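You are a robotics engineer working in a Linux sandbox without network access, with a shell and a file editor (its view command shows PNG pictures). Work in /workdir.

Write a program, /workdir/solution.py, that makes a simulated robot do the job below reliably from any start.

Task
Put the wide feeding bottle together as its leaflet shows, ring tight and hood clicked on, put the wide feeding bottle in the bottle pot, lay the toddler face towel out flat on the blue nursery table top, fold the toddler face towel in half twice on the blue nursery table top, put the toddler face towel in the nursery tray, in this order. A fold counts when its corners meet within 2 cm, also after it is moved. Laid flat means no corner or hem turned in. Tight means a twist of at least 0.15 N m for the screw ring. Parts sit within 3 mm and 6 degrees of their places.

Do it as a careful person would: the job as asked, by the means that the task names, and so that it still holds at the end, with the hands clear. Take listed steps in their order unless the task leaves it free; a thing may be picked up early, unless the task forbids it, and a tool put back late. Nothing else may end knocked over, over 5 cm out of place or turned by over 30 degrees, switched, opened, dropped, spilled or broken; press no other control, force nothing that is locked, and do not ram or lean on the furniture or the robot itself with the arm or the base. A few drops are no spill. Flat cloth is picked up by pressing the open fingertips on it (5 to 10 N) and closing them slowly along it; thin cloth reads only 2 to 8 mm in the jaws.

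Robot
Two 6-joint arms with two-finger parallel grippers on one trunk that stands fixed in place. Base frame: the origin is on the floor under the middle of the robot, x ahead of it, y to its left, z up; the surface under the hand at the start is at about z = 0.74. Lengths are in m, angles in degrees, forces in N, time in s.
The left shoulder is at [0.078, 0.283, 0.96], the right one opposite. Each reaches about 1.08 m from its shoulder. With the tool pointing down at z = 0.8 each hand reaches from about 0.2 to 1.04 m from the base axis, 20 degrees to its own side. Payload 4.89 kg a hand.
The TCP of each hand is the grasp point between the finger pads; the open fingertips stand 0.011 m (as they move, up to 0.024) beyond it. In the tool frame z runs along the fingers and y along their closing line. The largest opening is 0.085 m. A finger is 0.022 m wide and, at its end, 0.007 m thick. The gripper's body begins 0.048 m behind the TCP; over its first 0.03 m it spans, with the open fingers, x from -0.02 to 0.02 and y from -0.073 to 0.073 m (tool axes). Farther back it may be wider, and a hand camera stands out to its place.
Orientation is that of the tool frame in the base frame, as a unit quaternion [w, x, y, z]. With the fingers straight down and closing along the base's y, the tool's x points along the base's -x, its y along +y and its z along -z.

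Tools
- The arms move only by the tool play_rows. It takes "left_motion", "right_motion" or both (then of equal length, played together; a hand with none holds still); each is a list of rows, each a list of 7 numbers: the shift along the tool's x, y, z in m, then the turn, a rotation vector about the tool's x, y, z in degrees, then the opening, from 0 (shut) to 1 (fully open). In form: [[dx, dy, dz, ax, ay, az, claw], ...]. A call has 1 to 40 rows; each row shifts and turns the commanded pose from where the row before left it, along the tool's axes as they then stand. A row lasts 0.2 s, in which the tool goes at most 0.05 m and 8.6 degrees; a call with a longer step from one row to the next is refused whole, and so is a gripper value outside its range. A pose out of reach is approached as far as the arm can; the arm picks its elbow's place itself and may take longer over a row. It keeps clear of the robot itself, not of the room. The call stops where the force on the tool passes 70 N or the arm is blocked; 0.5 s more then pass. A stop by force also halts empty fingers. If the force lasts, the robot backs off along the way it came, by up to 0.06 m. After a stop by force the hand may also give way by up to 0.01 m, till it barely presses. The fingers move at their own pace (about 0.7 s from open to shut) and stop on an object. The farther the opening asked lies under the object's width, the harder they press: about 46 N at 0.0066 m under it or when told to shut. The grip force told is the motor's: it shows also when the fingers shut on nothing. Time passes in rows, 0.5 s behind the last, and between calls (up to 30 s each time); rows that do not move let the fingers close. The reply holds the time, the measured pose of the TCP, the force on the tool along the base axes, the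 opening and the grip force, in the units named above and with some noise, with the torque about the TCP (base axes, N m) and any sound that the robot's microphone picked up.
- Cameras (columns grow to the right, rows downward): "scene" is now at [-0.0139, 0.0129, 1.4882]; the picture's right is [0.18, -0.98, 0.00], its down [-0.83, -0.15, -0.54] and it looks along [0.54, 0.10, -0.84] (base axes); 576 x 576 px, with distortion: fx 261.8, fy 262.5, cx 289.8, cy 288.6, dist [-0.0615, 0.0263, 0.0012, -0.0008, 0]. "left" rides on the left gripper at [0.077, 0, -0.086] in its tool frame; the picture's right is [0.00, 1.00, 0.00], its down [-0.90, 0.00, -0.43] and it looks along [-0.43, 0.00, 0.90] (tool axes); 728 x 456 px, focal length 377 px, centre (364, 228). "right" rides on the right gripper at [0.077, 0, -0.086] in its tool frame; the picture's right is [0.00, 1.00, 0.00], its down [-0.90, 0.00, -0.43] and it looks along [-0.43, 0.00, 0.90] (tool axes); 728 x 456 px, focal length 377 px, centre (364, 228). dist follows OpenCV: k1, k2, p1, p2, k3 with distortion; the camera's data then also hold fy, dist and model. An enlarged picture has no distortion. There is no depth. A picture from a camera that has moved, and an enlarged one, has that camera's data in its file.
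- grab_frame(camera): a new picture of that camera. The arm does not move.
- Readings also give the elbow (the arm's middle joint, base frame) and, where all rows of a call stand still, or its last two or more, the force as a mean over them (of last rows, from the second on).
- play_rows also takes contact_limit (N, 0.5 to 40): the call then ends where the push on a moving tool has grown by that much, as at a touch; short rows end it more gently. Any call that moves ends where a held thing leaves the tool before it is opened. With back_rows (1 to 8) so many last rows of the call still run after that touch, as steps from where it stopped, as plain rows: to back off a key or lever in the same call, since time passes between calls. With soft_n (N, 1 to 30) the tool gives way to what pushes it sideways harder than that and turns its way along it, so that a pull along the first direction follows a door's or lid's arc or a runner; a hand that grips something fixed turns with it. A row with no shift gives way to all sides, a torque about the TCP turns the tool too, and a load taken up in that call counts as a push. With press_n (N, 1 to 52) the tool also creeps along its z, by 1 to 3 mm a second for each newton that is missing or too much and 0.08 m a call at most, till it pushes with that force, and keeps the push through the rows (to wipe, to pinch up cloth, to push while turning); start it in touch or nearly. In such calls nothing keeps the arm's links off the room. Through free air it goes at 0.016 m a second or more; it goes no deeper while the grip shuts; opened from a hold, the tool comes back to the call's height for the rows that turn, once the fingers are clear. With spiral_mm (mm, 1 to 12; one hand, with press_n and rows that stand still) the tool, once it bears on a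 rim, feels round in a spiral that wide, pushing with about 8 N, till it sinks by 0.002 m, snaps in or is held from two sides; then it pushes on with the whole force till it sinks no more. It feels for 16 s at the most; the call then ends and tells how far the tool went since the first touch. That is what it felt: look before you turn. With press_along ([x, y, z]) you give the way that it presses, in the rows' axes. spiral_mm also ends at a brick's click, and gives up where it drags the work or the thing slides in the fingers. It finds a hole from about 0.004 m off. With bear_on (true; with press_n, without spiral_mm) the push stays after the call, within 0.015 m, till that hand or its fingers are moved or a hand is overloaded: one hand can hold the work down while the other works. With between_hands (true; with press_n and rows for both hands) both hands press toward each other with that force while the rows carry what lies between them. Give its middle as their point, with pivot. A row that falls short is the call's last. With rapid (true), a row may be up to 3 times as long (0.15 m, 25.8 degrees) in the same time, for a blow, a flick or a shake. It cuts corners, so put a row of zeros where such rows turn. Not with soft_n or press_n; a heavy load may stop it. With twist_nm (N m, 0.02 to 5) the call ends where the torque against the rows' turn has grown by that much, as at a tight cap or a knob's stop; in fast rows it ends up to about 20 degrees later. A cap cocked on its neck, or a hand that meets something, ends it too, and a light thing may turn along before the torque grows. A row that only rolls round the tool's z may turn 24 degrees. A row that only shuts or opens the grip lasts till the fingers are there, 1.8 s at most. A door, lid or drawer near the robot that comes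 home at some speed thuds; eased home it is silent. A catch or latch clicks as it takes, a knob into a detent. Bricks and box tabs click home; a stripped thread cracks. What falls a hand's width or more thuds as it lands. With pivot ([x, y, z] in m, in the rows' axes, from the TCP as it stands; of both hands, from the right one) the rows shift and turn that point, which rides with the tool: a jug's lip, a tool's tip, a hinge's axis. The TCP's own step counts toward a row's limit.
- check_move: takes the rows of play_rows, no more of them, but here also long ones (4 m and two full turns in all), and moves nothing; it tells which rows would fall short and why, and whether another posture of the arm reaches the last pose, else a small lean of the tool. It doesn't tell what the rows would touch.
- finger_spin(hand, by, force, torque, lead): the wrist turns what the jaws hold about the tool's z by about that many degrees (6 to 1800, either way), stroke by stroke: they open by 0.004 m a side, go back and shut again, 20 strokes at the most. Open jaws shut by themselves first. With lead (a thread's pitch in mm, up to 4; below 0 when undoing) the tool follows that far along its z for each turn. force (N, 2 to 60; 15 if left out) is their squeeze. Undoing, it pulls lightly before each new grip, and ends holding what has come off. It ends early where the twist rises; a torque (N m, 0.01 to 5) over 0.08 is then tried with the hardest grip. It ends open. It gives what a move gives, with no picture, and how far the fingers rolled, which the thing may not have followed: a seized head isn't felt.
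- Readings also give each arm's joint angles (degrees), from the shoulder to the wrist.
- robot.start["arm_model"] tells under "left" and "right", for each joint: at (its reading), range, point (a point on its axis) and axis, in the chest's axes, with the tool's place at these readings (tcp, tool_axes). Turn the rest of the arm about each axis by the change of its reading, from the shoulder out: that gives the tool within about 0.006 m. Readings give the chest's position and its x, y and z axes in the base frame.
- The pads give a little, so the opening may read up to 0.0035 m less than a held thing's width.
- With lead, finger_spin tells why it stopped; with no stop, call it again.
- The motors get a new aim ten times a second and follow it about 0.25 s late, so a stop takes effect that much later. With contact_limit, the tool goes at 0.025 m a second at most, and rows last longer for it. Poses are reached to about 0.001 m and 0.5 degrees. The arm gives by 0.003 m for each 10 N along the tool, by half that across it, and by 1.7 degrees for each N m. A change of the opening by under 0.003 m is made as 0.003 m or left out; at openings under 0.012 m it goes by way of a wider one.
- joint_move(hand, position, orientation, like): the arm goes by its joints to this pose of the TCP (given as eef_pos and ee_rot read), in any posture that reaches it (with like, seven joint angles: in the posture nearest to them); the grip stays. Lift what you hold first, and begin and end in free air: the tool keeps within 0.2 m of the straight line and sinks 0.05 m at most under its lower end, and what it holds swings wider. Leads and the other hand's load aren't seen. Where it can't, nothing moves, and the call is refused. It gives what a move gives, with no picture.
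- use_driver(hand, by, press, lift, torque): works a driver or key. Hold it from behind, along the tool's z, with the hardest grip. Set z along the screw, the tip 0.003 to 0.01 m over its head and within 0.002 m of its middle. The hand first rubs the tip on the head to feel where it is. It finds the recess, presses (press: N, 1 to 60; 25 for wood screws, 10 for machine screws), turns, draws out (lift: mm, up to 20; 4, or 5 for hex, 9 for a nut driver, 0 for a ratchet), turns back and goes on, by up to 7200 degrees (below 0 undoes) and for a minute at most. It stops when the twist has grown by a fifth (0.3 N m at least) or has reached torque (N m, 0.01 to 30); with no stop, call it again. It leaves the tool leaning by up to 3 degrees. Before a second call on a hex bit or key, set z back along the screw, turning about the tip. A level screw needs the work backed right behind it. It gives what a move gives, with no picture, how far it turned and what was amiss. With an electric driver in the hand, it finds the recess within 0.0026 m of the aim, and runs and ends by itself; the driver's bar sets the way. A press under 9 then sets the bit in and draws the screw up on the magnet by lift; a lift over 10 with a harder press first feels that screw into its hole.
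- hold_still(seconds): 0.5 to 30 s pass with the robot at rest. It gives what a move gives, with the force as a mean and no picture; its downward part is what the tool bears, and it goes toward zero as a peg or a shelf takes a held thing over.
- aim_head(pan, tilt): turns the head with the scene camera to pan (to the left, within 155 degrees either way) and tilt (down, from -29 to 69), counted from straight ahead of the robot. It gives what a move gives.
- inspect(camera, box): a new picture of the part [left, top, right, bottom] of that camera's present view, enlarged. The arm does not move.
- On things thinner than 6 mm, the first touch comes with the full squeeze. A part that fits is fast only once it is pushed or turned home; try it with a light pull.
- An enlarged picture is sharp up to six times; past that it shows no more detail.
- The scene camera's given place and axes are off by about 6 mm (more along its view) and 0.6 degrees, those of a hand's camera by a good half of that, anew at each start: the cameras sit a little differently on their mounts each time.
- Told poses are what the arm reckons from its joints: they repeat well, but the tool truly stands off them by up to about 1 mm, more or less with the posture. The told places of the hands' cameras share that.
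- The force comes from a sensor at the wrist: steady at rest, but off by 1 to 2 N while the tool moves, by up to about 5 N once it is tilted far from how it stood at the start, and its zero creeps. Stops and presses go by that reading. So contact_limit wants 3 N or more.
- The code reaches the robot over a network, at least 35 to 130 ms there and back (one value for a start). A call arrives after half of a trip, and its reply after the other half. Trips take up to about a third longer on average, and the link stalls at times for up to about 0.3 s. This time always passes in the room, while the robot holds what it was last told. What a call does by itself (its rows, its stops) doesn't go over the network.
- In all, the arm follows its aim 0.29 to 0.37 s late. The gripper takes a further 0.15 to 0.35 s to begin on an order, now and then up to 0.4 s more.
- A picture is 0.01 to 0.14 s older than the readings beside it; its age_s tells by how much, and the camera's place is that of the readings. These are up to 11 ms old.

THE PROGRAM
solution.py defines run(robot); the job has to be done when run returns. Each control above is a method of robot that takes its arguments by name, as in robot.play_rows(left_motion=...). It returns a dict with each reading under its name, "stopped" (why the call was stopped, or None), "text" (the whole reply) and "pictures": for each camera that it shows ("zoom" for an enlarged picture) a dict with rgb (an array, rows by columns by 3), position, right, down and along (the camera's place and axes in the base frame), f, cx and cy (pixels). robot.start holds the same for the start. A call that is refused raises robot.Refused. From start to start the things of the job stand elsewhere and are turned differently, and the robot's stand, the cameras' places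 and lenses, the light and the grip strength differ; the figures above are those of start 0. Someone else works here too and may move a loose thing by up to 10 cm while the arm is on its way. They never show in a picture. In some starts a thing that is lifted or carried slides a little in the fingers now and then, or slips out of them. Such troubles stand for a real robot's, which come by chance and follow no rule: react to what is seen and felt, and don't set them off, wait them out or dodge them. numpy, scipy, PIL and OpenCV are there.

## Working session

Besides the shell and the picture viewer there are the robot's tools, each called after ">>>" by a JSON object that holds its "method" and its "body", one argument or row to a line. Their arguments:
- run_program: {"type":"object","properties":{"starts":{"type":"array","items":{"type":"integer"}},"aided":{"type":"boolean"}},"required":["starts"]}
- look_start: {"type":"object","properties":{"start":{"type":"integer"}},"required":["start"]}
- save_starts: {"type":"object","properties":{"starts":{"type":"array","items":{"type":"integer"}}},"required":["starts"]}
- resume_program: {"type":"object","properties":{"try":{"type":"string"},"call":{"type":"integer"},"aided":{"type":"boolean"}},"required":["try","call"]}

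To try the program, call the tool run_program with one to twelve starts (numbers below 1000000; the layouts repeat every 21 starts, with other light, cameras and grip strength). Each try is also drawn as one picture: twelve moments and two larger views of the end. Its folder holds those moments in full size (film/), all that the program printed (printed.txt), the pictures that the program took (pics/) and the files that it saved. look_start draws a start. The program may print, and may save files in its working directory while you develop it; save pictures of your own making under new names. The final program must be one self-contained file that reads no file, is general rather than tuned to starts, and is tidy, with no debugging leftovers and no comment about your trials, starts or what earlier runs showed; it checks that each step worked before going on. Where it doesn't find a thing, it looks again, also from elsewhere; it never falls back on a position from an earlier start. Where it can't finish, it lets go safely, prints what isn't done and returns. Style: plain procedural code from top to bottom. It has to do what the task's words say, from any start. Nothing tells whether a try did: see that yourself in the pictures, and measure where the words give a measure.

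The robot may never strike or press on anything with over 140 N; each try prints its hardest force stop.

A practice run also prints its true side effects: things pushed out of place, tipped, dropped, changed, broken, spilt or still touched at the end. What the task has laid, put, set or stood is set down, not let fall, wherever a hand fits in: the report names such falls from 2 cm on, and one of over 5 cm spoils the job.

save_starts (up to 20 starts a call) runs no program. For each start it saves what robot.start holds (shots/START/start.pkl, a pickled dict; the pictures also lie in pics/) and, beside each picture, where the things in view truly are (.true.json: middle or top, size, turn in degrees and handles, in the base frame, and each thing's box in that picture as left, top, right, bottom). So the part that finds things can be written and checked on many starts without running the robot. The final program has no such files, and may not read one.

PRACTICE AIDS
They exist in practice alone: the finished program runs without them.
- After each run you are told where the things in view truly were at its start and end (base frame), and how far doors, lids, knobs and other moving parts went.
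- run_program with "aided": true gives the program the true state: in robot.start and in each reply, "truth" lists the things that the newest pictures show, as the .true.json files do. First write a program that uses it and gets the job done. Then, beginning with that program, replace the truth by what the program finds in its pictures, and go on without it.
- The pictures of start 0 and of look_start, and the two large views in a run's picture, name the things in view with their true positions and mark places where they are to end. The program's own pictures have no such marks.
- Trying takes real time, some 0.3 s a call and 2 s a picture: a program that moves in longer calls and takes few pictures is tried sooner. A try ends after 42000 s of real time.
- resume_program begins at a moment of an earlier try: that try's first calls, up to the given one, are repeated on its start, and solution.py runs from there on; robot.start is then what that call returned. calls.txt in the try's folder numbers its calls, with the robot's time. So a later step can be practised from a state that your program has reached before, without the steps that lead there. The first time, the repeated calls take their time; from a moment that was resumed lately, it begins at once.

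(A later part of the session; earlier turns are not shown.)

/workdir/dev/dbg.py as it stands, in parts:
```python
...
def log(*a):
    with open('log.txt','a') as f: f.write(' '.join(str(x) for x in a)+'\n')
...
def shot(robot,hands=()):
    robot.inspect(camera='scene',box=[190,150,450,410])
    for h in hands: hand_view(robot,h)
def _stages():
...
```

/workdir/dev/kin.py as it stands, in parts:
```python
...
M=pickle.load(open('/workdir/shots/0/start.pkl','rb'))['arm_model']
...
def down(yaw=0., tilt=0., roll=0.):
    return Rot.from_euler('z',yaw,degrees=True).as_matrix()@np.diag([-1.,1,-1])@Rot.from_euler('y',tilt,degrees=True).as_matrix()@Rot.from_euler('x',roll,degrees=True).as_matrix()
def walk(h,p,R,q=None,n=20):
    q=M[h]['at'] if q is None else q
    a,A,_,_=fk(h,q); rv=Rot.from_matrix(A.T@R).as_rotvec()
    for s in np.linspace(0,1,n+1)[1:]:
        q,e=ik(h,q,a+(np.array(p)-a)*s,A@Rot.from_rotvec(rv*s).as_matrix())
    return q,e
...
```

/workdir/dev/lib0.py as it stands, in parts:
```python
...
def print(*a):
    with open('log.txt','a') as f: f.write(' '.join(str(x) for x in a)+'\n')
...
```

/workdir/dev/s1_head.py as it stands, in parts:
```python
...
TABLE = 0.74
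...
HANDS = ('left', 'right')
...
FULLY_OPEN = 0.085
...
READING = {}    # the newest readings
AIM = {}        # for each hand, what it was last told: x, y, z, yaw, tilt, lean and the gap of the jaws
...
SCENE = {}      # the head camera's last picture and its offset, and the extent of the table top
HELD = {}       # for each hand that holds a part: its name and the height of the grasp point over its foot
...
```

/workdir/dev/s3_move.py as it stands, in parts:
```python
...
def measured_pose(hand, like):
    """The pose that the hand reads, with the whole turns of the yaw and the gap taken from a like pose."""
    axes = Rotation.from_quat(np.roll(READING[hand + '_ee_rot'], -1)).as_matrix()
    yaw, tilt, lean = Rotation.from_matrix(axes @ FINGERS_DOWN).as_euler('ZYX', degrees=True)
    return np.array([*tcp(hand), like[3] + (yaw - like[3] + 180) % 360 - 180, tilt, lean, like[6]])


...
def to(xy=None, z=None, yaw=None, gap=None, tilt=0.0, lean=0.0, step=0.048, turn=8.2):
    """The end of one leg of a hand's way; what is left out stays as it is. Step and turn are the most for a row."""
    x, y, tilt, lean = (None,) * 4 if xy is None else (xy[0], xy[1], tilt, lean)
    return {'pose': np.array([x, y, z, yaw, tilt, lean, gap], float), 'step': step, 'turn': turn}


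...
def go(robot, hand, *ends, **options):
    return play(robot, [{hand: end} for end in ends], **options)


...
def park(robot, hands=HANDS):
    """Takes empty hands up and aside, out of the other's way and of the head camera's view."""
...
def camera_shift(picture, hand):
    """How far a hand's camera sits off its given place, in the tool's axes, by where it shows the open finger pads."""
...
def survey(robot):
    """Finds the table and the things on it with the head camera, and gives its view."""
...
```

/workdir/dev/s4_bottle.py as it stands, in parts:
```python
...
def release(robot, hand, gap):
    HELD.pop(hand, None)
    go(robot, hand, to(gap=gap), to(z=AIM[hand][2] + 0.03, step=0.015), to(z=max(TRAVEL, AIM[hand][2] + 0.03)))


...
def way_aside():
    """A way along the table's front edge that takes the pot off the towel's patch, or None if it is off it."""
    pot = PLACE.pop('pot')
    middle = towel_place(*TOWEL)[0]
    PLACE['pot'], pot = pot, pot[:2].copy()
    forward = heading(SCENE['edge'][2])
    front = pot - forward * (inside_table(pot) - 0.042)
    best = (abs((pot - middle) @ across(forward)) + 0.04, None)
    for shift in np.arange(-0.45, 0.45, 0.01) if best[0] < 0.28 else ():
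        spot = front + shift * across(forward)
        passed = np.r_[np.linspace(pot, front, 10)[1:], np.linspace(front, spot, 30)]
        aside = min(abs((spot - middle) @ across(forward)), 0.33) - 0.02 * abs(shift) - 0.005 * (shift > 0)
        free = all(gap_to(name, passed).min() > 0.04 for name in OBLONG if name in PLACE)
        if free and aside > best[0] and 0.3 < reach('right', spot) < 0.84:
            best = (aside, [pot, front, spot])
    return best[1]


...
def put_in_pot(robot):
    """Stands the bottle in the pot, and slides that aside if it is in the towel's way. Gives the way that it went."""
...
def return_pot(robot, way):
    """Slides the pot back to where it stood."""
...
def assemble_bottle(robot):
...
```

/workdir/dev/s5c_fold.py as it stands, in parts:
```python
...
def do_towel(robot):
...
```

```bash
cd /workdir; cat dev/s5c_fold.py dev/s9_run.py dev/dbg.py dev/b.sh
```

```text
# ---------------------------------------------------------------- folding the towel

def hem_grips(tips, inward):
    """Pinches, by hand, at both ends of the hem between a left and a right corner, and whether both can be made."""
    hem = unit(tips[1] - tips[0])
    grips = {hand: edge_grip(tip + INSET * SIDE[hand] * hem, inward, bearing(SIDE[hand] * hem))
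             for hand, tip in zip(HANDS, tips)}
    return grips, all([can_grip(hand, grip) for hand, grip in grips.items()])


def swing_over(robot, stays, insets, way, length, layers):
    """Folds the pinched hem over, in an arc low enough to leave the rest where it lies. Halfway each hand looks at the
    corner that it heads for, which also tells how much of the towel's length the pinch has gathered."""
    starts = {hand: tcp(hand)[:2] for hand in stays}
    rest, beyond = LANDING[layers]

    def follow(arc):
        legs = [{} for _ in arc]
        for hand, start in starts.items():
            flap = length - (stays[hand] - start) @ way
            change = stays[hand] + insets[hand] - (flap + beyond) * way - start
            for leg, (part, rise) in zip(legs, arc):
                leg[hand] = to(start + part * change, TABLE + rest + rise * (length - 0.07), step=0.018)
        return not play(robot, legs) and all(map(has_cloth, stays))

    kept = follow([(0.15, 0.15), (0.4, 0.27), (0.6, 0.27), (0.6, 0.27)])
    seen = {hand: corner_below(robot, hand, tip, 0.04) for hand, tip in stays.items()}
    stays = {hand: outermost(seen[hand], way) if seen[hand] else tip for hand, tip in stays.items()}
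    sound = all(seen[hand] and 0.025 < length - (stays[hand] - starts[hand]) @ way < 0.075 for hand in stays)
    kept = follow([(0.85, 0.14), (1, 0), (1, 0)]) and kept
    let_go(robot, stays, PINCH_GAP)
    return kept and sound


def folded_box(robot, depth, width, layers):
    """The corners, in the order of box_of, if the towel lies as a tidy oblong of about that size; else None."""
    outline, area, _ = look_at_towel(robot, CLOTH + 0.0025 * layers)
    box = box_of(outline)
    sides = np.linalg.norm(box[[2, 1]] - box[0], axis=1)
    return box if np.abs(sides - 0.008 - (depth, width)).max() < 0.025 and area > 0.85 * sides.prod() else None


def fold_lengthwise(robot, tips, depth):
    """Folds the flat towel with both hands, its far hem onto the near one or else the other way. The upper layer is
    put down a little to the right, since the second fold will push its left end out. Gives the row of box_of in which
    the towel's own corners then lie, or None."""
    pairs = tips.reshape(2, 2, 2)
    hem = unit((pairs[:, 1] - pairs[:, 0]).sum(0))
    for row in (0, 1):
        stays, moves = pairs[row], pairs[1 - row]
        way = unit((stays - moves).sum(0))
        grips, possible = hem_grips(moves, way)
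        if possible and hem_grips(stays - 0.025 * way, -way)[1]:
            break
    else:
        return None
    hover(robot, grips)
    seen = [corner_below(robot, hand, tip) for hand, tip in zip(HANDS, moves)]
    if None in seen:
        return None
    grips = hem_grips(np.array([outermost(corner, way) for corner in seen]), way)[0]
    if len(pinch(robot, grips, TABLE + 0.033)) < 2:
        return let_go(robot, HANDS, PINCH_GAP)
    insets = {hand: (INSET * SIDE[hand] + SKEW) * hem for hand in HANDS}
    return row if swing_over(robot, dict(zip(HANDS, stays)), insets, way, depth, 1) else None


def fold_across(robot, depth, width, row):
    """Folds the left end of the strip onto its right end, with one hand that takes both layers."""
    for attempt in range(4):
        box = folded_box(robot, depth / 2, width, 2)
        if box is None:
            return False
        tips, creases = box.reshape(2, 2, 2)[[row, 1 - row]]
        way, inset = unit(tips[1] - tips[0]), 0.45 * (creases - tips).mean(0)
        hand = 'left' if reach('left', tips[1] + inset) < max(0.85, reach('right', tips[0] + inset)) else 'right'
        grip = edge_grip(tips[0] + inset, way, bearing(inset), 6 + attempt, 0.05, 0.07)
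        can_grip(hand, grip)
        hover(robot, {hand: grip}, 0.83)
        seen = corner_below(robot, hand, tips[0])
        if seen is None:
            continue
        for key in ('start', 'end'):
            grip[key] = grip[key] + outermost(seen, way) - tips[0]
        if pinch(robot, {hand: grip}, TABLE + 0.038) and jaws(hand) > 0.007:
            return swing_over(robot, {hand: tips[1]}, {hand: inset}, way, width, 2)
        let_go(robot, [hand], grip['gap'])
    return False


def lay_folded(robot, length, middle, yaw, floor, lean=28):
    """Lifts the folded towel by its last fold and lays it down, loose ends first. The hand leans back as far as makes
    up for how the layers shift on each other in the bend."""
    back, hang = heading(yaw + 90), length - 0.03
    lean *= np.sign(AIM['right'][5])
    end = middle + back * (length / 2 - 0.03)
    start, high = end - back * (hang + 0.02), TABLE + hang + 0.08
    if 'pot' in PLACE and gap_to('pot', np.linspace(AIM['right'][:2], start, 20)).min() < 0.09:
        high += height_of('pot') - 0.06
    go(robot, 'right', to(AIM['right'][:2] - heading(AIM['right'][3] + 90) * hang / 2, TABLE + hang, step=0.015),
       to(z=high, step=0.03), to(start, high, yaw, lean=lean, step=0.03), to(), to(), to(z=floor + hang + 0.006, step=0.015),
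       to(start + 0.03 * back, floor + hang - 0.019, lean=lean, step=0.015), to(end, floor + 0.046, lean=lean, step=0.015), to())
    kept = has_cloth('right')
    out = AIM['right'][:3] - 0.06 * tool_axes(AIM['right'])[:, 2]
    go(robot, 'right', to(gap=0.04), to(out, out[2], lean=lean, step=0.012), to(out, TRAVEL))
    return kept


def grip_folded(robot, depth, width):
    """Pinches all the layers at the last fold. Gives the folded towel's length, or None."""
    for _ in range(3):
        box = folded_box(robot, depth / 2, width / 2, 4)
        if box is None:
            return None
        left, right = box[::2].mean(0), box[1::2].mean(0)
        grip = edge_grip(left, unit(right - left), bearing(across(right - left)), 10, 0.06, FULLY_OPEN)
        hover(robot, {'right': grip}, 0.83)
        if pinch(robot, {'right': grip}, TABLE + 0.045) and jaws('right') > 0.0085:
            return np.linalg.norm(right - left)
        let_go(robot, ['right'], FULLY_OPEN)
    return None


def put_in_tray(robot, depth, width):
    length = grip_folded(robot, depth, width)
    if length is None or not lay_folded(robot, length, PLACE['tray'][:2], (PLACE['tray'][2] + 45) % 90 - 45, TABLE + 0.004):
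        return False
    box = folded_box(robot, depth / 2, width / 2, 6)
    return box is not None and gap_to('tray', box).max() < 0.012


def do_towel(robot):
    for attempt in range(5):
        tips = spread_towel(robot, attempt > 0)
        depth, width = TOWEL[::1 if np.linalg.norm(tips[0] - tips[2]) < np.linalg.norm(tips[0] - tips[1]) else -1]
        row = fold_lengthwise(robot, tips, depth)
        if row is not None and fold_across(robot, depth, width, row) and put_in_tray(robot, depth, width):
            return
    raise GiveUp('the towel is not folded in the tray')
# ---------------------------------------------------------------- the job

def begin(robot):
    READING.update(robot.start)
    for hand in HANDS:
        AIM[hand] = measured_pose(hand, [0, 0, 0, 0, 0, 0, FULLY_OPEN])
        SCENE[hand] = camera_shift(robot.start['pictures'][hand], hand)
    SCENE['offset'] = np.zeros(2)
    survey(robot)


def run(robot):
    begin(robot)
    assemble_bottle(robot)
    way = put_in_pot(robot)
    do_towel(robot)
    if way:
        return_pot(robot, way)
    park(robot)


# ================= development harness =================
import pickle as _pk, time as _tm, sys as _sys, traceback as _tb
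from PIL import Image as _Im
_T0=_tm.time()
def log(*a):
    with open('log.txt','a') as f: f.write(' '.join(str(x) for x in a)+'\n')
def _where():
    f=_sys._getframe(2); out=[]
    while f:
        n=f.f_code.co_name
        if n not in ('go','play','run','call','_run','<module>','assemble_bottle','wrapped') and f.f_code.co_filename==_where.__code__.co_filename: out.append(f'{n}:{f.f_lineno}' if len(out)<1 else n)
        f=f.f_back
    return '<'.join(out[:3])
def _r(v,k=1000): return ','.join(f'{x*k:.1f}'.rstrip('0').rstrip('.') for x in np.ravel(v))
_SHORT={'wide feeding bottle':'bottle','grip sleeve':'sleeve','air vent':'vent','amber teat':'teat','screw ring':'ring','teat hood':'hood','bottle pot':'pot'}
TRUTH={}
class _Spy:
    def __init__(s,robot): s.r=robot; s.start=robot.start; s.Refused=robot.Refused; s.n=0; s.old={}
    def __getattr__(s,name):
        def call(**k):
            w=_where(); r=getattr(s.r,name)(**k); s.n+=1
            if r.get('pictures') and name in ('grab_frame','inspect'):
                p=next(iter(r['pictures'].values())); f=f"{s.n:03d}_{k['camera'][0]}_"+'_'.join(x.split(':')[0] for x in w.split('<')[1:])
                _Im.fromarray(p['rgb']).save(f+'.jpg',quality=92); _pk.dump((p,r.get('truth'),{'AIM':dict(AIM),'PLACE':dict(PLACE),'offset':SCENE.get('offset'),'edge':SCENE.get('edge'),'shift':{h:SCENE.get(h) for h in HANDS},'R':{a:b for a,b in READING.items() if a!='pictures'}}),open(f+'.pkl','wb'))
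                new=[]
                for t in r.get('truth') or []:
                    if 'centre' in t: TRUTH[t['name']]=t
                    if t['name'] in _SHORT and 'centre' in t:
                        v=np.r_[t['centre'],t['tilt']/1000]; o=s.old.get(t['name'])
                        if o is None or np.abs(v-o).max()>0.0011: new.append(f"{_SHORT[t['name']]}({_r(v)})"); s.old[t['name']]=v
                    if 'own_corners' in t:
                        v=np.array(t['own_corners']); o=s.old.get('towel')
                        if o is None or np.abs(v-o).max()>0.0011: new.append('towel '+' '.join(f'({_r(c)})' for c in v)+f" open {t['lies_open']}"); s.old['towel']=v
                log(f'#{s.n} PIC {f}',*new)
            elif 'time' in r:
                hs=[h for h in HANDS if k.get(h+'_motion')] or list(HANDS); o={a:b for a,b in k.items() if 'motion' not in a and a!='rapid'}
                ex=[l[:70] for l in r['text'].split('\n') if l.startswith('heard')]
                st=(r['stopped'] or '').split(';')[0].replace('stopped in ','').replace('the force on the tool changed by as much as was asked','touch')
                log(f"#{s.n} {r['time']:.0f}s {w}",*[f"{h[0].upper()}({_r(r[h+'_eef_pos'])}) o{r[h+'_opening']*1000:.1f} F({_r(r[h+'_contact_force'],1)})"+(f" T({_r(r[h+'_wrist_torque'],100)})" if o else '') for h in hs],o or '',st,*ex)
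            return r
        return call
def _trace(name,fmt):
    inner=globals()[name]
    def wrapped(*a,**k):
        r=inner(*a,**k); t=fmt(r,*a,**k)
        if t: log('   ',name,t)
        return r
    globals()[name]=wrapped
_trace('find_near',lambda r,v,n,xy,*a,**k: f'{n} {r[0]:.2f} d({_r(r[1]-xy)})' if _sys._getframe(2).f_code.co_name!='glance' else '')
_trace('glance',lambda r,ro,h,w: f'{w} {r} '+' '.join(f'{n}({_r(p[:2].round(3))})' for n,p in PLACE.items() if n in ROUND))
_trace('survey',lambda r,ro: ' '.join(f'{n}({_r(p[:2].round(3))})' for n,p in PLACE.items()))
_trace('look_at_towel',lambda r,*a: f'area {r[1]:.4f} '+' '.join(f"({_r(c['tip'].round(3))}|{c['angle']:.0f}|{-c['doubt']:.1f})" for c in r[2]))
_trace('best_corners',lambda r,*a: 'none' if not r else ' '.join(f"{h[0]}({_r(c['tip'].round(3))})" for h,c in r.items()))
_trace('corner_below',lambda r,ro,h,e,*a: 'none' if not r else f"d({_r(r['tip']-e)}) {r['angle']:.0f}")
_trace('outermost',lambda r,c,w: f"({_r(r)}) way({_r(w,100)})")
_trace('hang_up',lambda r,*a: f'{r[0]} {r[1]:.3f}')
_trace('towel_place',lambda r,d,w,*a: f'{d:.3f}x{w:.3f} at ({_r(r[0].round(3))}) yaw {r[1]} room {r[2]*1000:.0f} run {r[3]*1000:.0f}' if _sys._getframe(2).f_code.co_name=='lift_and_lay' else '')
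_trace('box_of',lambda r,o: f"{_r(np.linalg.norm(r[[2,1]]-r[0],axis=1))} fill {cv2.contourArea(o.astype(np.float32))/np.linalg.norm(r[[2,1]]-r[0],axis=1).prod():.2f}" if _sys._getframe(2).f_code.co_name in('folded_box','flat_corners') else '')
for _n in('fold_lengthwise','fold_across','put_in_tray','way_aside'): _trace(_n,lambda r,*a: f'=> {r}'.replace('array',''))
def shot(robot,hands=()):
    robot.inspect(camera='scene',box=[190,150,450,410])
    for h in hands: hand_view(robot,h)
def _stages():
    global pinch,let_go
    p0,l0=pinch,let_go
    def pinch(robot,grips,*a,**k):
        r=p0(robot,grips,*a,**k)
        if _sys._getframe(1).f_code.co_name not in('grip_corners','pull_from_heap'): shot(robot,grips)
        return r
    def let_go(robot,hands,*a,**k):
        if _sys._getframe(1).f_code.co_name in('swing_over','put_in_tray'): shot(robot,hands)
        return l0(robot,hands,*a,**k)
_run=run
def run(robot):
    try: (globals().get('experiment') or _run)(_Spy(robot))
    except Exception: log(_tb.format_exc()); print(_tb.format_exc()[-300:])
    log('END wall',round(_tm.time()-_T0))
#!/bin/bash
cd /workdir; dev/mk.sh dev/s1_head.py dev/s2_vision.py dev/s3_move.py dev/s4_bottle.py dev/s5a_cloth.py dev/s5b_towel.py dev/s5c_fold.py dev/s9_run.py "$@"
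```

```bash
cd /workdir; cat dev/mk.sh; sed -n 1,200p dev/kin.py; sed -n 1,200p dev/mock.py
```

```text
#!/bin/bash
cd /workdir; cat "$@" > solution.py; python3 -m py_compile solution.py
import numpy as np,pickle
from scipy.spatial.transform import Rotation as Rot
M=pickle.load(open('/workdir/shots/0/start.pkl','rb'))['arm_model']
def fk(h,q):
    m=M[h]; R=np.eye(3); t=np.array([0,0,0.96]); pts=[];ax=[]
    for i in range(7):
        p=np.array(m['point'][i]);a=np.array(m['axis'][i])
        pts.append(R@p+t);ax.append(R@a)
        if i==2: continue
        r=Rot.from_rotvec(a/np.linalg.norm(a)*np.radians(q[i]-m['at'][i])).as_matrix()
        t=t+R@(p-r@p);R=R@r
    return R@np.array(m['tcp'])+t,R@np.array(m['tool_axes']).T,np.array(pts),np.array(ax)
def ik(h,q,p,R):
    q=np.array(q,float)
    for it in range(60):
        a,A,pts,ax=fk(h,q)
        e=np.r_[p-a,0.3*Rot.from_matrix(R@A.T).as_rotvec()]
        if np.linalg.norm(e)<1e-4: break
        J=np.vstack([np.cross(ax,a-pts).T,0.3*ax.T])
        d=J.T@np.linalg.solve(J@J.T+1e-4*np.eye(6),e)
        q+=np.degrees(d*min(1,0.2/np.abs(d).max()))
        q=np.clip(q,*np.array(M[h]['range']).T)
    return q,np.linalg.norm(e)
def down(yaw=0., tilt=0., roll=0.):
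    return Rot.from_euler('z',yaw,degrees=True).as_matrix()@np.diag([-1.,1,-1])@Rot.from_euler('y',tilt,degrees=True).as_matrix()@Rot.from_euler('x',roll,degrees=True).as_matrix()
def walk(h,p,R,q=None,n=20):
    q=M[h]['at'] if q is None else q
    a,A,_,_=fk(h,q); rv=Rot.from_matrix(A.T@R).as_rotvec()
    for s in np.linspace(0,1,n+1)[1:]:
        q,e=ik(h,q,a+(np.array(p)-a)*s,A@Rot.from_rotvec(rv*s).as_matrix())
    return q,e
if __name__=='__main__':
    np.set_printoptions(precision=3,suppress=True,linewidth=200)
    for P in ([0.5,0,1.0],[0.55,-0.05,1.0],[0.45,0.0,1.0]):
      for yaw in (-45,-60,-75,-90):
        for tilt in (-90,-75):
            q,e=walk('left',P,down(yaw,tilt)); a,A,pts,ax=fk('left',q)
            print(P,yaw,tilt,'err %.4f'%e,np.round(q),'elbow',pts[3],'w1',pts[4],'w2',pts[5])
    for h,s in(('right',1),):
      for z in (0.76,0.95,1.1,1.2):
        out=[]
        for y in (-0.1,0,0.1,0.2,0.3,0.4):
            xs=[x for x in np.arange(0.3,1.0,0.02) if walk(h,[x,y*s,z],down(),n=3)[1]<1e-3]
            out.append((y,round(float(max(xs)),2) if xs else None))
        print(h,z,out)
"""crude stand-in for the robot (kinematics, flat-colour pictures, toy grips), to catch crashes and bad rows before a real try"""
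import sys,pickle,json,copy,os,importlib.util,numpy as np,cv2
from scipy.spatial.transform import Rotation as Rot
sys.path.insert(0,'/workdir/dev'); import kin,data
class Refused(Exception): pass
N=dict(bottle='wide feeding bottle',sleeve='grip sleeve',vent='air vent',teat='amber teat',ring='screw ring',hood='teat hood',pot='bottle pot')
READS=dict(bottle=.036,sleeve=.027,vent=.0352,teat=.017,ring=.049,hood=.049); SEAT=dict(sleeve=.011,vent=.0925,teat=.11,ring=.1,hood=.107)
def col(m,h): a,b=m.HUES[h]; k=1.3 if h in('white','beige','yellow') else 1; return (105*np.exp(a)*k*0.8,128*k*0.8,140*np.exp(b)*k*0.8)
class Mock:
    Refused=Refused
    def __init__(s,sid,m):
        s.m=m; s.prof=copy.deepcopy(m.ROUND); s.start=pickle.load(open(f'/workdir/shots/{sid}/start.pkl','rb')); s.t=0; s.n=0; s.sid=sid
        s.T=data.all_truth(sid); s.th={k:np.r_[s.T[v]['centre'][:2],0.] for k,v in N.items()}; s.on=[]; s.held={}; s.tw=0
        s.front=s.T['blue nursery table top']['top']
        s.leaf=s.T.get('bottle leaflet') or dict(centre=[s.front[0]+0.2,s.front[1]],yaw=-90)
        s.P={h:np.array(s.start[h+'_eef_pos']) for h in('left','right')}
        s.R={h:Rot.from_quat(np.roll(s.start[h+'_ee_rot'],-1)).as_matrix() for h in s.P}; s.o={h:0.085 for h in s.P}
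        s.q={h:np.array(s.start[h+'_joint angles']) for h in s.P}
        c=np.array(s.T['toddler face towel']['centre'][:2]); s.towel=c+np.array([[-.07,-.07],[.07,-.07],[.07,.07],[-.07,.07]])
    def rep(s,**k):
        d={a:b for a,b in s.start.items() if a!='pictures'}; d['pictures']={}; d['time']=s.t; d['text']='time: 0'; s.n+=1
        for h in s.P:
            d[h+'_eef_pos']=s.P[h].tolist(); d[h+'_ee_rot']=np.roll(Rot.from_matrix(s.R[h]).as_quat(),1).tolist(); d[h+'_opening']=s.o[h]; d[h+'_joint angles']=s.q[h].tolist()
        d.update(k); return d
    def grip(s,h,w):
        if h in s.held:
            k,_=s.held[h]
            if w<=s.o[h]+0.002: return
            del s.held[h]
            if k in SEAT and k not in s.on:
                if np.linalg.norm(s.th[k][:2]-s.th['bottle'][:2])<0.005: s.on.append(k)
                else: s.th[k][2]=0
        s.o[h]=w
        for k in ['hood','ring','bottle','sleeve','vent','teat']:
            if k in s.on and k in('sleeve','vent','teat'): continue
            p=s.th[k]
            if np.linalg.norm(p[:2]-s.P[h][:2])<0.012 and w<READS[k] and 0<s.P[h][2]-.74-p[2]<s.prof[k][-1][0]+0.02 and s.R[h][2,2]<-0.9:
                s.held[h]=(k,s.P[h][2]-.74-p[2]); s.o[h]=READS[k]; return
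        if s.R[h][2,2]>-0.5 and w<0.05: s.o[h]=0.05
        elif w<0.004 and s.P[h][2]<0.83 or w<0.004 and s.cloth.get(h): s.o[h]=0.005; s.cloth[h]=True
        else:
            if s.cloth.get(h) and w>0.03 and s.P[h][2]<0.8 and s.t>s.last+3:
                s.last=s.t; s.stage+=1; c=s.P[h][:2]; L,R=s.P['left'][:2],s.P['right'][:2]; T=s.towel
                if s.stage==1: s.towel=c+np.array([[.03,0],[-.06,.12],[-.16,0.03],[-.09,-.11]])
                if s.stage==2: u=(L-R)/np.linalg.norm(L-R); f=np.array([u[1],-u[0]]); m=(L+R)/2+.026*f; s.towel=np.array([m+u*.166,m-u*.166,m-u*.166-f*.265,m+u*.166-f*.265])
                if s.stage==3: s.towel=np.array([T[0],T[1],(T[1]+T[2])/2,(T[0]+T[3])/2]) if abs(c[0]-T[0,0])<abs(c[0]-T[3,0]) else np.array([(T[0]+T[3])/2,(T[1]+T[2])/2,T[2],T[3]])
                if s.stage==4: s.towel=np.array([(T[0]+T[1])/2,T[1],T[2],(T[2]+T[3])/2])
                if s.stage==5: s.towel=T-T.mean(0)+s.T['nursery tray']['centre'][:2]
            s.cloth[h]=False
    stage=0; last=0
    cloth={}
    def play_rows(s,left_motion=None,right_motion=None,rapid=False,**k):
        if left_motion and right_motion: assert len(left_motion)==len(right_motion)
        stop=None; text=''; json.dumps([left_motion,right_motion,k]); assert not(rapid and k.get('press_n'))
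        for h,m in(('left',left_motion),('right',right_motion)):
            if not m: continue
            assert 1<=len(m)<=40; worst=0; bad=0
            for r in m:
                r=np.array(r); f=3 if rapid else 1
                assert np.linalg.norm(r[:3])<=0.05*f and 0<=r[6]<=1,r
                assert np.linalg.norm(r[3:6])<=(24 if np.abs(r[[0,1,3,4]]).max()<1e-6 and abs(r[2])<3e-4 and not rapid else 8.6*f),r
                s.P[h]=s.P[h]+s.R[h]@r[:3]; s.R[h]=s.R[h]@Rot.from_rotvec(r[3:6],degrees=True).as_matrix(); s.grip(h,r[6]*0.085)
                s.q[h],e=kin.ik(h,s.q[h],s.P[h],s.R[h]); bad=bad if worst>0.002 else (s.P[h].round(3),s.q[h].round()); worst=max(worst,e)
                if 'contact_limit' in k: s.t+=max(0,np.linalg.norm(r[:3])/0.025-0.2)
                if h in s.held:
                    n,hold=s.held[h]; base=SEAT[n] if n in s.on or n in SEAT and np.linalg.norm(s.P[h][:2]-s.th['bottle'][:2])<0.005 else 0
                    if 'contact_limit' in k and s.P[h][2]<.74+hold+base: s.P[h][2]=.74+hold+base; stop="touch; the commanded pose now lies on the row's line"
                    s.th[n]=np.r_[s.P[h][:2],s.P[h][2]-.74-hold]
                    if k.get('press_n') and n in('ring','hood') and n not in s.on and base: s.on.append(n); text='heard: snap'*(n=='hood')
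                    if n in s.on: s.th['bottle']=s.th[n]-[0,0,SEAT[n]]
                for n in s.on: s.th[n]=s.th['bottle']+[0,0,SEAT[n]]
                if stop: break
            if k.get('press_n'):
                if h not in s.held: s.P[h][2]=0.766; s.grip(h,m[-1][6]*0.085)
                s.P[h][2]-=0.00044*k['press_n']*0
                s.sink={**getattr(s,'sink',{}),h:0.00044*k['press_n']}
            if worst>0.002:
                s.q[h]=kin.walk(h,s.P[h],s.R[h])[0]; sys.stderr.write(f'{s.sid}: call {s.n} {h} out of reach {worst:.3f} {bad}\n')
        if k.get('contact_limit')==3 and left_motion and right_motion:
            m=(s.P['left']+s.P['right'])/2; u=s.P['left']-m; u*=0.15/np.linalg.norm(u); s.P['left']=m+u; s.P['right']=m-u; stop='touch; measured'
        if 'twist_nm' in k:
            s.tw+=1; stop='torque; the commanded pose is now the measured one' if s.tw in(1,3) else None
        s.t+=0.2*len(left_motion or right_motion)+0.7
        r=s.rep(stopped=stop,text=text)
        for h,d in getattr(s,'sink',{}).items(): s.P[h][2]-=d
        s.sink={}
        return r
    def draw(s,p,size):
        m=s.m; im=np.zeros((*size,3),np.uint8); im[:]=col(m,'beige'); a=np.linspace(0,6.283,40)
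        def fill(pts,h,hull=True):
            u=np.vstack([m.pixels(p,xy,.74+z) for xy,z in pts]); u=np.round(np.clip(u,-2e4,2e4)*8).astype(np.int32); cv2.fillPoly(im,[cv2.convexHull(u) if hull else u],col(m,h),8,3)
        box=np.array([[-1,-1],[1,-1],[1,1],[-1,1]]); fine=np.vstack([np.linspace(box[i],box[(i+1)%4],20) for i in range(4)])
        if 'dist' in p or p['f']>400: fill([(s.front[:2]+fine*[.365,.67],0)],'table',False)
        else: im[:]=col(m,'table')
        y=s.leaf['yaw']+90; foot=s.leaf['centre'][:2]-0.0965*m.heading(y)
        for z0,z1 in((0,.06),(.06,.12)): fill([(foot+m.turned([[z/2,-.21],[z/2,.21]],y),z) for z in(z0,z1)],'white')
        for n,h,k in(('nursery tray','white','tray'),('small towel basket','green','basket')):
            t=s.T[n]; fill([(t['centre'][:2]+m.turned(box*t['size'][:2]/2,t['yaw']),z) for z in(0,t['size'][2])],h)
        fill([(np.vstack([np.linspace(s.towel[i],s.towel[(i+1)%4],8) for i in range(4)]),0.003)],'yellow',False)
        for n in sorted(s.th,key=lambda n:(s.th[n][2]>0,s.th[n][2]-1e-3*np.linalg.norm(s.th[n][:2]-p['position'][:2]))):
            C=[(s.th[n][:2]+r*np.c_[np.cos(a),np.sin(a)],h+s.th[n][2]) for h,r in s.prof[n]]
            for A,B in zip(C,C[1:]): fill([A,B],dict(bottle='beige',sleeve='green',vent='blue',teat='yellow',ring='pink',hood='white',pot='purple')[n])
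        return dict(p,rgb=im)
    def cam(s,c):
        p=dict(s.start['pictures'][c])
        if c!='scene': R=s.R[c]; p.update(position=s.P[c]+R@[.077,0,-.086],right=R[:,1],down=R@[-.9028,0,-.43],along=R@[-.43,0,.9028])
        return p
    def grab_frame(s,camera): s.t+=.1; p=s.cam(camera); return dict(pictures={camera:s.draw(p,p['rgb'].shape[:2])})
    def inspect(s,camera,box):
        json.dumps(box); p=s.cam(camera); p.pop('dist',0); p.pop('fy',0); k=576/(box[2]-box[0]); assert 0<=box[0]<box[2]<=728 and 0<=box[1]<box[3]<=576,box
        p.update(f=p['f']*k,cx=(p['cx']-box[0])*k,cy=(p['cy']-box[1])*k); return dict(pictures={'zoom':s.draw(p,(576,576))})
    def hold_still(s,seconds): s.t+=seconds+0.5; return s.rep()
if __name__=='__main__':
    for sid in sys.argv[1:]:
        os.system(f'rm -rf /tmp/mock/{sid}'); os.makedirs(f'/tmp/mock/{sid}'); os.chdir(f'/tmp/mock/{sid}')
        sp=importlib.util.spec_from_file_location('sol','/workdir/solution.py'); m=importlib.util.module_from_spec(sp); sp.loader.exec_module(m)
        m.camera_shift=lambda *a:np.zeros(3); r=Mock(int(sid),m); m.run(r); print(sid,'done',r.n,'calls',round(r.t),'s',r.on,flush=True)
```

```bash
cd /workdir; python3 - <<'E'
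import sys; sys.path.insert(0,'dev')
import kin,numpy as np
for p in ([.33,-.35],[.30,-.35],[.28,-.3],[.3,-.42],[.28,-.42],[.3,-.2]):
  for z in (.88,.98):
    q,e=kin.walk('right',[*p,z],kin.down()); print(p,z,round(np.linalg.norm(np.array(p)-[.06,-.42]),3),'err %.4f'%e,np.round(q))
print(np.array(kin.M['right']['range']).T)
E
cat dev/e4.py | head -60; cat dev/fl.py
```

```text
[0.33, -0.35] 0.88 0.279 err 0.0000 [-14. -25.   0. 150. 125.  90. -14.]
[0.33, -0.35] 0.98 0.279 err 0.0000 [-14. -34.   0. 137. 103.  90. -14.]
[0.3, -0.35] 0.88 0.25 err 0.0000 [-16. -32.   0. 153. 120.  90. -16.]
[0.3, -0.35] 0.98 0.25 err 0.0000 [-16. -41.   0. 139.  99.  90. -16.]
[0.28, -0.3] 0.88 0.251 err 0.0000 [ -4. -32.   0. 153. 120.  90.  -4.]
[0.28, -0.3] 0.98 0.251 err 0.0000 [ -4. -40.   0. 139.  99.  90.  -4.]
[0.3, -0.42] 0.88 0.24 err 0.0000 [-34. -36.   0. 154. 118.  90. -34.]
[0.3, -0.42] 0.98 0.24 err 0.0000 [-34. -43.   0. 140.  97.  90. -34.]
[0.28, -0.42] 0.88 0.22 err 0.0000 [-38. -43.   0. 155. 113.  90. -38.]
[0.28, -0.42] 0.98 0.22 err 0.0000 [-38. -48.   0. 141.  93.  90. -38.]
[0.3, -0.2] 0.88 0.326 err 0.0000 [ 18. -14.   0. 144. 130.  90.  18.]
[0.3, -0.2] 0.98 0.326 err 0.0000 [ 18. -24.   0. 133. 109.  90.  18.]
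[[-170.  -95.    0.    2.  -66. -170. -175.]
 [ 170.  112.    0.  164.  273.  170.  175.]]
def still(robot,h,n=2): play(robot,{h:[[0,0,0,0,0,0,CL[h]]]*n})
def exact(robot,h,xy):
    for i in range(2):
        d=np.r_[np.array(xy)-pose(h)[0][:2],0]
        if np.abs(d).max()<0.00015: break
        go(robot,h,(CMD[h][0]+d,None),(None,None),tag='exact')
def two_grips(robot,h,xy,z,op,cl,yaw,cl2=None,turn=90):
    go(robot,h,([*xy,z+0.04],down(yaw+turn),op),([*xy,z],None,None,0.02),(None,None),(None,None))
    grip(robot,h,cl); p1,R1=pose(h)
    go(robot,h,(None,None,op),(None,down(yaw)),(None,None),(None,None,cl if cl2 is None else cl2),tag='second')
    p2,R2=pose(h); d=R1[:2,1]
    return p2[:2]+d*((p1-p2)[:2]@d)

def bottle_exp(robot,sid):
    T={n:np.array(truth(n)['centre']) for n in PARTS+['bottle pot']}
    h='right'
    B=T['wide feeding bottle'][:2].copy()+[0.002,-0.002]
    def rep(name,cam=h):
        snap(robot,cam,name)
        print('TRUE',name,[ (t['name'][-6:],t['centre'],t['tilt'],t['yaw']) for t in S['truth'] if t['name'] in T and 'centre' in t and np.linalg.norm(np.array(t['centre'][:2])-here(h)[:2])<0.06])
    def centre_bottle(name):
        go(robot,h,([*here(h)[:2],max(0.91,here(h)[2])],None),([*B,0.91],None))
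        B[:]=two_grips(robot,h,B,0.850,0.055,0.033,0)
        go(robot,h,(None,None,0.055),([*here(h)[:2],0.91],None),(None,None)); rep(name); print('B',B)
    def yaw_for(c):
        d=B-c
        return np.degrees(np.arctan2(d[1],d[0])) if np.linalg.norm(d)<0.15 else 0
    def fetch(n,z,op,cl,cl2,hi):
        c=T[n][:2]+[0.002,0.002]; y=0; tag=n.split()[-1]
        go(robot,h,([*here(h)[:2],max(0.91,here(h)[2])],None),([*c,0.91],down(y),op),([*c,0.84],None),(None,None))
        rep(tag+'_above')
        P=two_grips(robot,h,c,TABLE+z,op,cl,y-40,cl2,turn=90)
        off=pose(h)[1].T@np.r_[P-pose(h)[0][:2],0]
        rep(tag+'_held')
        return off
    def over(off,hi,yaw=0):
        go(robot,h,([*here(h)[:2],hi],None),([*B,hi],down(yaw)),(None,None),(None,None))
        exact(robot,h,B-(pose(h)[1]@off)[:2])
    go2(robot,[(PARK['left'],down())],[([*B,0.91],down())])
    rep('first')
    tr=np.array(truth('nursery tray')['centre'][:2]); front=[t for t in S['truth'] if t['name']=='blue nursery table top'][0]['top'][0]-0.365
    N=max(([x,y] for x in np.arange(front+0.06,front+0.38,0.01) for y in np.arange(-0.1,0.3,0.01) if reach(h,[x,y])<0.8),key=lambda q:min([np.linalg.norm(T[n][:2]-q) for n in T if 'feeding' not in n]+[np.linalg.norm(tr-q)-0.05]))
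    print('spot',N)
    go(robot,h,([*B,0.85],None,0.06,0.02),(None,None),(None,None,0),([*B,0.92],None),([*N,0.92],None),([*N,0.855],None,None,0.02),(None,None),([*N,0.85],None),(None,None),(None,None,0.055))
    B[:]=np.array(N)+0.002
    centre_bottle('centred0')
    # sleeve
    zs,cl={0:(0.022,0.052),6:(0.022,0.046),12:(0.030,0.050),3:(0.026,0.048)}[sid]
    off=fetch('grip sleeve',zs,0.075,0.056,cl,0)
    p=here(h)
    go(robot,h,(p+[0,0,0.012],None,None,0.006),(None,None),(None,None)); rep('sleeve_up')
    note(robot.hold_still(seconds=2)); show(h); rep('sleeve_up2')
    go(robot,h,(p+[0,0,0.04],None,None,0.02),(p+[0,0,0.01],None,None,0.03),(None,None)); rep('sleeve_up3')
    over(off*0,0.845+zs+0.015); rep('sleeve_over')
    go(robot,h,([*here(h)[:2],0.808],None),step=0.005,contact_limit=3); rep('sleeve_down')
    if S['stopped']:
        grip(robot,h,0.054); rep('sleeve_relaxed')
        go(robot,h,([*here(h)[:2],0.808],None),step=0.005,contact_limit=4); rep('sleeve_down2')
    go(robot,h,(None,None,0.07),([*B,0.91],None),(None,None)); rep('sleeve_on')
    centre_bottle('centred1')
"""fold log: only the lines that tell about folds; corner offsets in the towel's frame"""
import sys,re,subprocess,numpy as np,os
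for d in sys.argv[1:]:
    out=subprocess.run(['python3','/workdir/dev/lg.py',d+'/log.txt'],capture_output=True,text=True,env=dict(os.environ,W='400')).stdout.split('\n')
    for l in out:
        if re.search(r'hover|park|survey|look_at_towel area',l) or re.fullmatch(r'#\d+ PIC\w',l): continue
        l=re.sub(r' (bottle|sleeve|vent|teat|ring|hood|pot)\([^)]*\)','',l)
        m=re.search(r'towel ((\([^)]*\) ){4})',l)
        if m:
            c=np.array([[float(v) for v in q.split(',')] for q in re.findall(r'\(([^)]*)\)',m.group(1))])
            dd=np.linalg.norm(c[:,None,:2]-c[:,:2],axis=-1)
            if dd.max()<70: l+=f' SPREAD {dd.max():.0f}'
        print(l[:170])
```

```bash
cd /workdir; sed -i "s/0.3 < reach('right', spot) < 0.84/0.26 < reach('right', spot) < 0.84/" dev/s4_bottle.py
cat > dev/s9_run.py <<'E'


# ---------------------------------------------------------------- the job

def begin(robot):
    READING.update(robot.start)
    for hand in HANDS:
        AIM[hand] = measured_pose(hand, [0, 0, 0, 0, 0, 0, FULLY_OPEN])
        SCENE[hand] = camera_shift(robot.start['pictures'][hand], hand)
    SCENE['offset'] = np.zeros(2)
    survey(robot)


def let_go_safely(robot):
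    """Lowers whatever the hands hold till it rests, and opens them."""
    for hand in HANDS:
        if AIM[hand][6] < 0.001:
            go(robot, hand, to(z=TABLE + (HELD[hand][1] - 0.005 if hand in HELD else 0.04), step=0.005), contact_limit=4)
            release(robot, hand, FULLY_OPEN)


def run(robot):
    to_do = ['putting the bottle together', 'standing it in the pot', 'spreading, folding and traying the towel']
    try:
        begin(robot)
        assemble_bottle(robot)
        del to_do[0]
        way = put_in_pot(robot)
        to_do = to_do[1:] + ['sliding the pot back'] * bool(way)
        do_towel(robot)
        del to_do[0]
        if way:
            return_pot(robot, way)
    except (GiveUp, robot.Refused) as trouble:
        print(f'Stopped: {trouble}. Not done: {"; ".join(to_do)}.')
        let_go_safely(robot)
    park(robot)
E
cat > dev/x5.py <<'E'
def experiment(robot):
    _stages()
    begin(robot); way=None
    try:
        assemble_bottle(robot); way=put_in_pot(robot); log('BOTTLE DONE')
    except GiveUp as e:
        log('GIVEUP',e); print('GIVEUP',e); let_go_safely(robot)
    try:
        do_towel(robot); log('TOWEL DONE')
    except GiveUp as e:
        log('GIVEUP',e); print('GIVEUP',e); let_go_safely(robot)
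    if way: return_pot(robot,way)
    park(robot); shot(robot)
E
dev/b.sh dev/dbg.py dev/x5.py && time python3 dev/mock.py 0 8 16 2>&1 | tail -30; for s in 0 8 16; do tail -n 12 /tmp/mock/$s/log.txt | cut -c1-200; done
```

```text
0: call 123 left out of reach 0.005 (array([0.362, 0.418, 1.17 ]), array([ -26.,  -30.,    0.,  108.,   78.,   90., -175.]))
GIVEUP the towel does not lie flat
0 done 439 calls 1184 s ['sleeve', 'vent', 'teat', 'ring', 'hood']
GIVEUP the towel does not lie flat
~~~~~~~~~^^^^^^^^^^^^^
  File "/workdir/solution.py", line 1586, in experiment
    if way: return_pot(robot,way)
            ~~~~~~~~~~^^^^^^^^^^^
  File "/workdir/solution.py", line 949, in return_pot
    raise GiveUp('the pot is not back in its place')
sol.GiveUp: the pot is not back in its place

8 done 257 calls 594 s ['sleeve', 'vent', 'teat', 'ring', 'hood']
GIVEUP the towel does not lie flat
~~~~~~~~~^^^^^^^^^^^^^
  File "/workdir/solution.py", line 1586, in experiment
    if way: return_pot(robot,way)
            ~~~~~~~~~~^^^^^^^^^^^
  File "/workdir/solution.py", line 949, in return_pot
    raise GiveUp('the pot is not back in its place')
sol.GiveUp: the pot is not back in its place

16 done 473 calls 1237 s ['sleeve', 'vent', 'teat', 'ring', 'hood']
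#594 1162s pinch:1114<pinch<pull_from_heap R(565.4,-201.9,766) o65.0 F(0,0,0) T(0,0,0) {'press_n': 7} 
#595 1164s pinch:1119<pinch<pull_from_heap R(565.4,-201.9,766) o5.0 F(0,0,0) T(0,0,0) {'press_n': 7} 
#596 1166s pinch:1120<pinch<pull_from_heap R(565.4,-201.9,778) o5.0 F(0,0,0)  
#597 1171s hang_up:1170<lift_and_lay<pull_from_heap R(520.5,142.5,1170) o5.0 F(0,0,0)  
    hang_up ['right'] 0.000
    towel_place 0.350x0.150 at (417,151) yaw 90 room 39 run 68
#598 1180s lift_and_lay:1200<pull_from_heap<spread_towel R(416.5,299.5,772) o5.0 F(0,0,0)  
#599 1182s let_go:1125<let_go<lift_and_lay R(416.5,299.5,925) o50.0 F(0,0,0)  
GIVEUP the towel does not lie flat
#600 1184s park:370<experiment R(450,-520,1060) o50.0 F(0,0,0)  
#601 PIC 601_s_experiment
END wall 41
Traceback (most recent call last):
  File "/workdir/solution.py", line 1572, in run
    try: (globals().get('experiment') or _run)(_Spy(robot))
         ~~~~~~~~~~~~~~~~~~~~~~~~~~~~~~~~~~~~~^^^^^^^^^^^^^
  File "/workdir/solution.py", line 1586, in experiment
    if way: return_pot(robot,way)
            ~~~~~~~~~~^^^^^^^^^^^
  File "/workdir/solution.py", line 949, in return_pot
    raise GiveUp('the pot is not back in its place')
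sol.GiveUp: the pot is not back in its place

END wall 46
Traceback (most recent call last):
  File "/workdir/solution.py", line 1572, in run
    try: (globals().get('experiment') or _run)(_Spy(robot))
         ~~~~~~~~~~~~~~~~~~~~~~~~~~~~~~~~~~~~~^^^^^^^^^^^^^
  File "/workdir/solution.py", line 1586, in experiment
    if way: return_pot(robot,way)
            ~~~~~~~~~~^^^^^^^^^^^
  File "/workdir/solution.py", line 949, in return_pot
    raise GiveUp('the pot is not back in its place')
sol.GiveUp: the pot is not back in its place

END wall 50
real	2m18.168s
user	2m7.247s
sys	0m11.848s
```

```bash
cd /workdir; grep -n -E "look_at_towel|best_corners|corner_below|hang_up |towel_place|box_of|=>|let_go" /tmp/mock/0/log.txt | cut -c1-170 | head -40; grep -n -A14 "return_pot" /tmp/mock/8/log.txt | cut -c1-150 | head -30
```

```text
166:    way_aside => None
169:#134 228s park:370<survey<look_at_towel R(450,-520,1060) o75.0 F(0,0,0)  
170:#135 PIC 135_s_look_at_towel_spread_towel
172:#136 PIC 136_s_look_at_towel_spread_towel
173:    look_at_towel area 0.0193 (460,407|90|0.7) (599,407|90|0.7) (598,545|90|0.7) (461,544|91|0.7)
174:    box_of 139,139.7 fill 0.99
175:#137 PIC 137_s_look_at_towel_spread_towel
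177:#138 PIC 138_s_look_at_towel_spread_towel
178:    look_at_towel area 0.0177 (440,390|90|0.6) (573,391|89|0.7) (573,522|88|0.8) (439,521|89|0.8)
190:    hang_up ['left'] 0.000
191:    towel_place 0.350x0.150 at (513,151) yaw -60 room 59 run 100
194:#152 264s let_go:1125<let_go<lift_and_lay L(587,21.5,925) o50.0 F(0,0,0)  
195:#153 266s park:370<survey<look_at_towel L(450,520,1060) o50.0 F(0,0,0)  
196:#154 PIC 154_s_look_at_towel_spread_towel
198:#155 PIC 155_s_look_at_towel_spread_towel
199:    look_at_towel area 0.0219 (496,-85|75|0.7) (614,22|96|0.3) (527,140|85|0.9) (428,50|105|-0.2)
200:    box_of 171.7,151.7 fill 0.84
201:    best_corners l(527,140)
204:#158 PIC 158_l_corner_below_grip_corners
205:    corner_below d(0.5,-0.4) 84
213:    hang_up ['left'] 0.000
214:    towel_place 0.400x0.150 at (513,159) yaw -60 room 41 run 100
217:#168 298s let_go:1125<let_go<lift_and_lay L(599.5,7.8,925) o50.0 F(0,0,0)  
218:#169 300s park:370<survey<look_at_towel L(450,520,1060) o50.0 F(0,0,0)  
219:#170 PIC 170_s_look_at_towel_spread_towel
221:#171 PIC 171_s_look_at_towel_spread_towel
222:    look_at_towel area 0.0872 (251,-350|91|2.5) (503,-420|91|2.5) (592,-104|89|2.8) (340,-33|90|2.6)
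223:    box_of 265.2,332.1 fill 0.99
224:    fold_lengthwise => None
225:#172 PIC 172_s_look_at_towel_spread_towel
227:#173 PIC 173_s_look_at_towel_spread_towel
228:    look_at_towel area 0.0872 (251,-350|91|2.5) (503,-420|91|2.5) (592,-104|89|2.8) (340,-33|90|2.6)
229:    box_of 265.2,332.1 fill 0.99
230:    best_corners l(340,-33) r(503,-420)
233:#176 PIC 176_l_corner_below_grip_corners
234:    corner_below d(1.8,-0.2) 89
235:#177 PIC 177_r_corner_below_grip_corners
236:    corner_below d(-0.3,-0.9) 91
245:    hang_up ['left', 'right'] 0.300
246:    towel_place 0.265x0.332 at (521,143) yaw -10 room 60 run 82
587:#413 575s travel:379<return_pot<experiment R(385.8,23.3,980) o80.0 F(0,0,0)  
588:#414 PIC 414_r_glance_return_pot
589-    glance pot False pot(386,23)
590-#415 577s park:370<survey<search R(450,-520,1060) o80.0 F(0,0,0)  
591:#416 PIC 416_s_search_return_pot
592-    survey leaflet(756,106) tray(544,-300) basket(532,394) pot(386,23)
593:#417 580s travel:379<return_pot<experiment R(385.8,23.3,980) o80.0 F(0,0,0)  
594:#418 PIC 418_r_glance_return_pot
595-    glance pot False pot(386,23)
596-#419 582s park:370<survey<search R(450,-520,1060) o80.0 F(0,0,0)  
597:#420 PIC 420_s_search_return_pot
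598-    survey leaflet(756,106) tray(544,-300) basket(532,394) pot(386,23)
599:#421 584s travel:379<return_pot<experiment R(385.8,23.3,980) o80.0 F(0,0,0)  
600:#422 PIC 422_r_glance_return_pot
601-    glance pot False pot(386,23)
602-#423 586s park:370<survey<search R(450,-520,1060) o80.0 F(0,0,0)  
603:#424 PIC 424_s_search_return_pot
604-    survey leaflet(756,106) tray(544,-300) basket(532,394) pot(386,23)
605:#425 589s travel:379<return_pot<experiment R(385.8,23.3,980) o80.0 F(0,0,0)  
606:#426 PIC 426_r_glance_return_pot
607-    glance pot False pot(386,23)
608-#427 591s park:370<survey<search R(450,-520,1060) o80.0 F(0,0,0)  
609:#428 PIC 428_s_search_return_pot
610-    survey leaflet(756,106) tray(544,-300) basket(532,394) pot(386,23)
611:#429 594s travel:379<return_pot<experiment R(385.8,23.3,980) o80.0 F(0,0,0)  
612:#430 PIC 430_r_glance_return_pot
613-    glance pot False pot(386,23)
614-Traceback (most recent call last):
615-  File "/workdir/solution.py", line 1572, in run
616-    try: (globals().get('experiment') or _run)(_Spy(robot))
```

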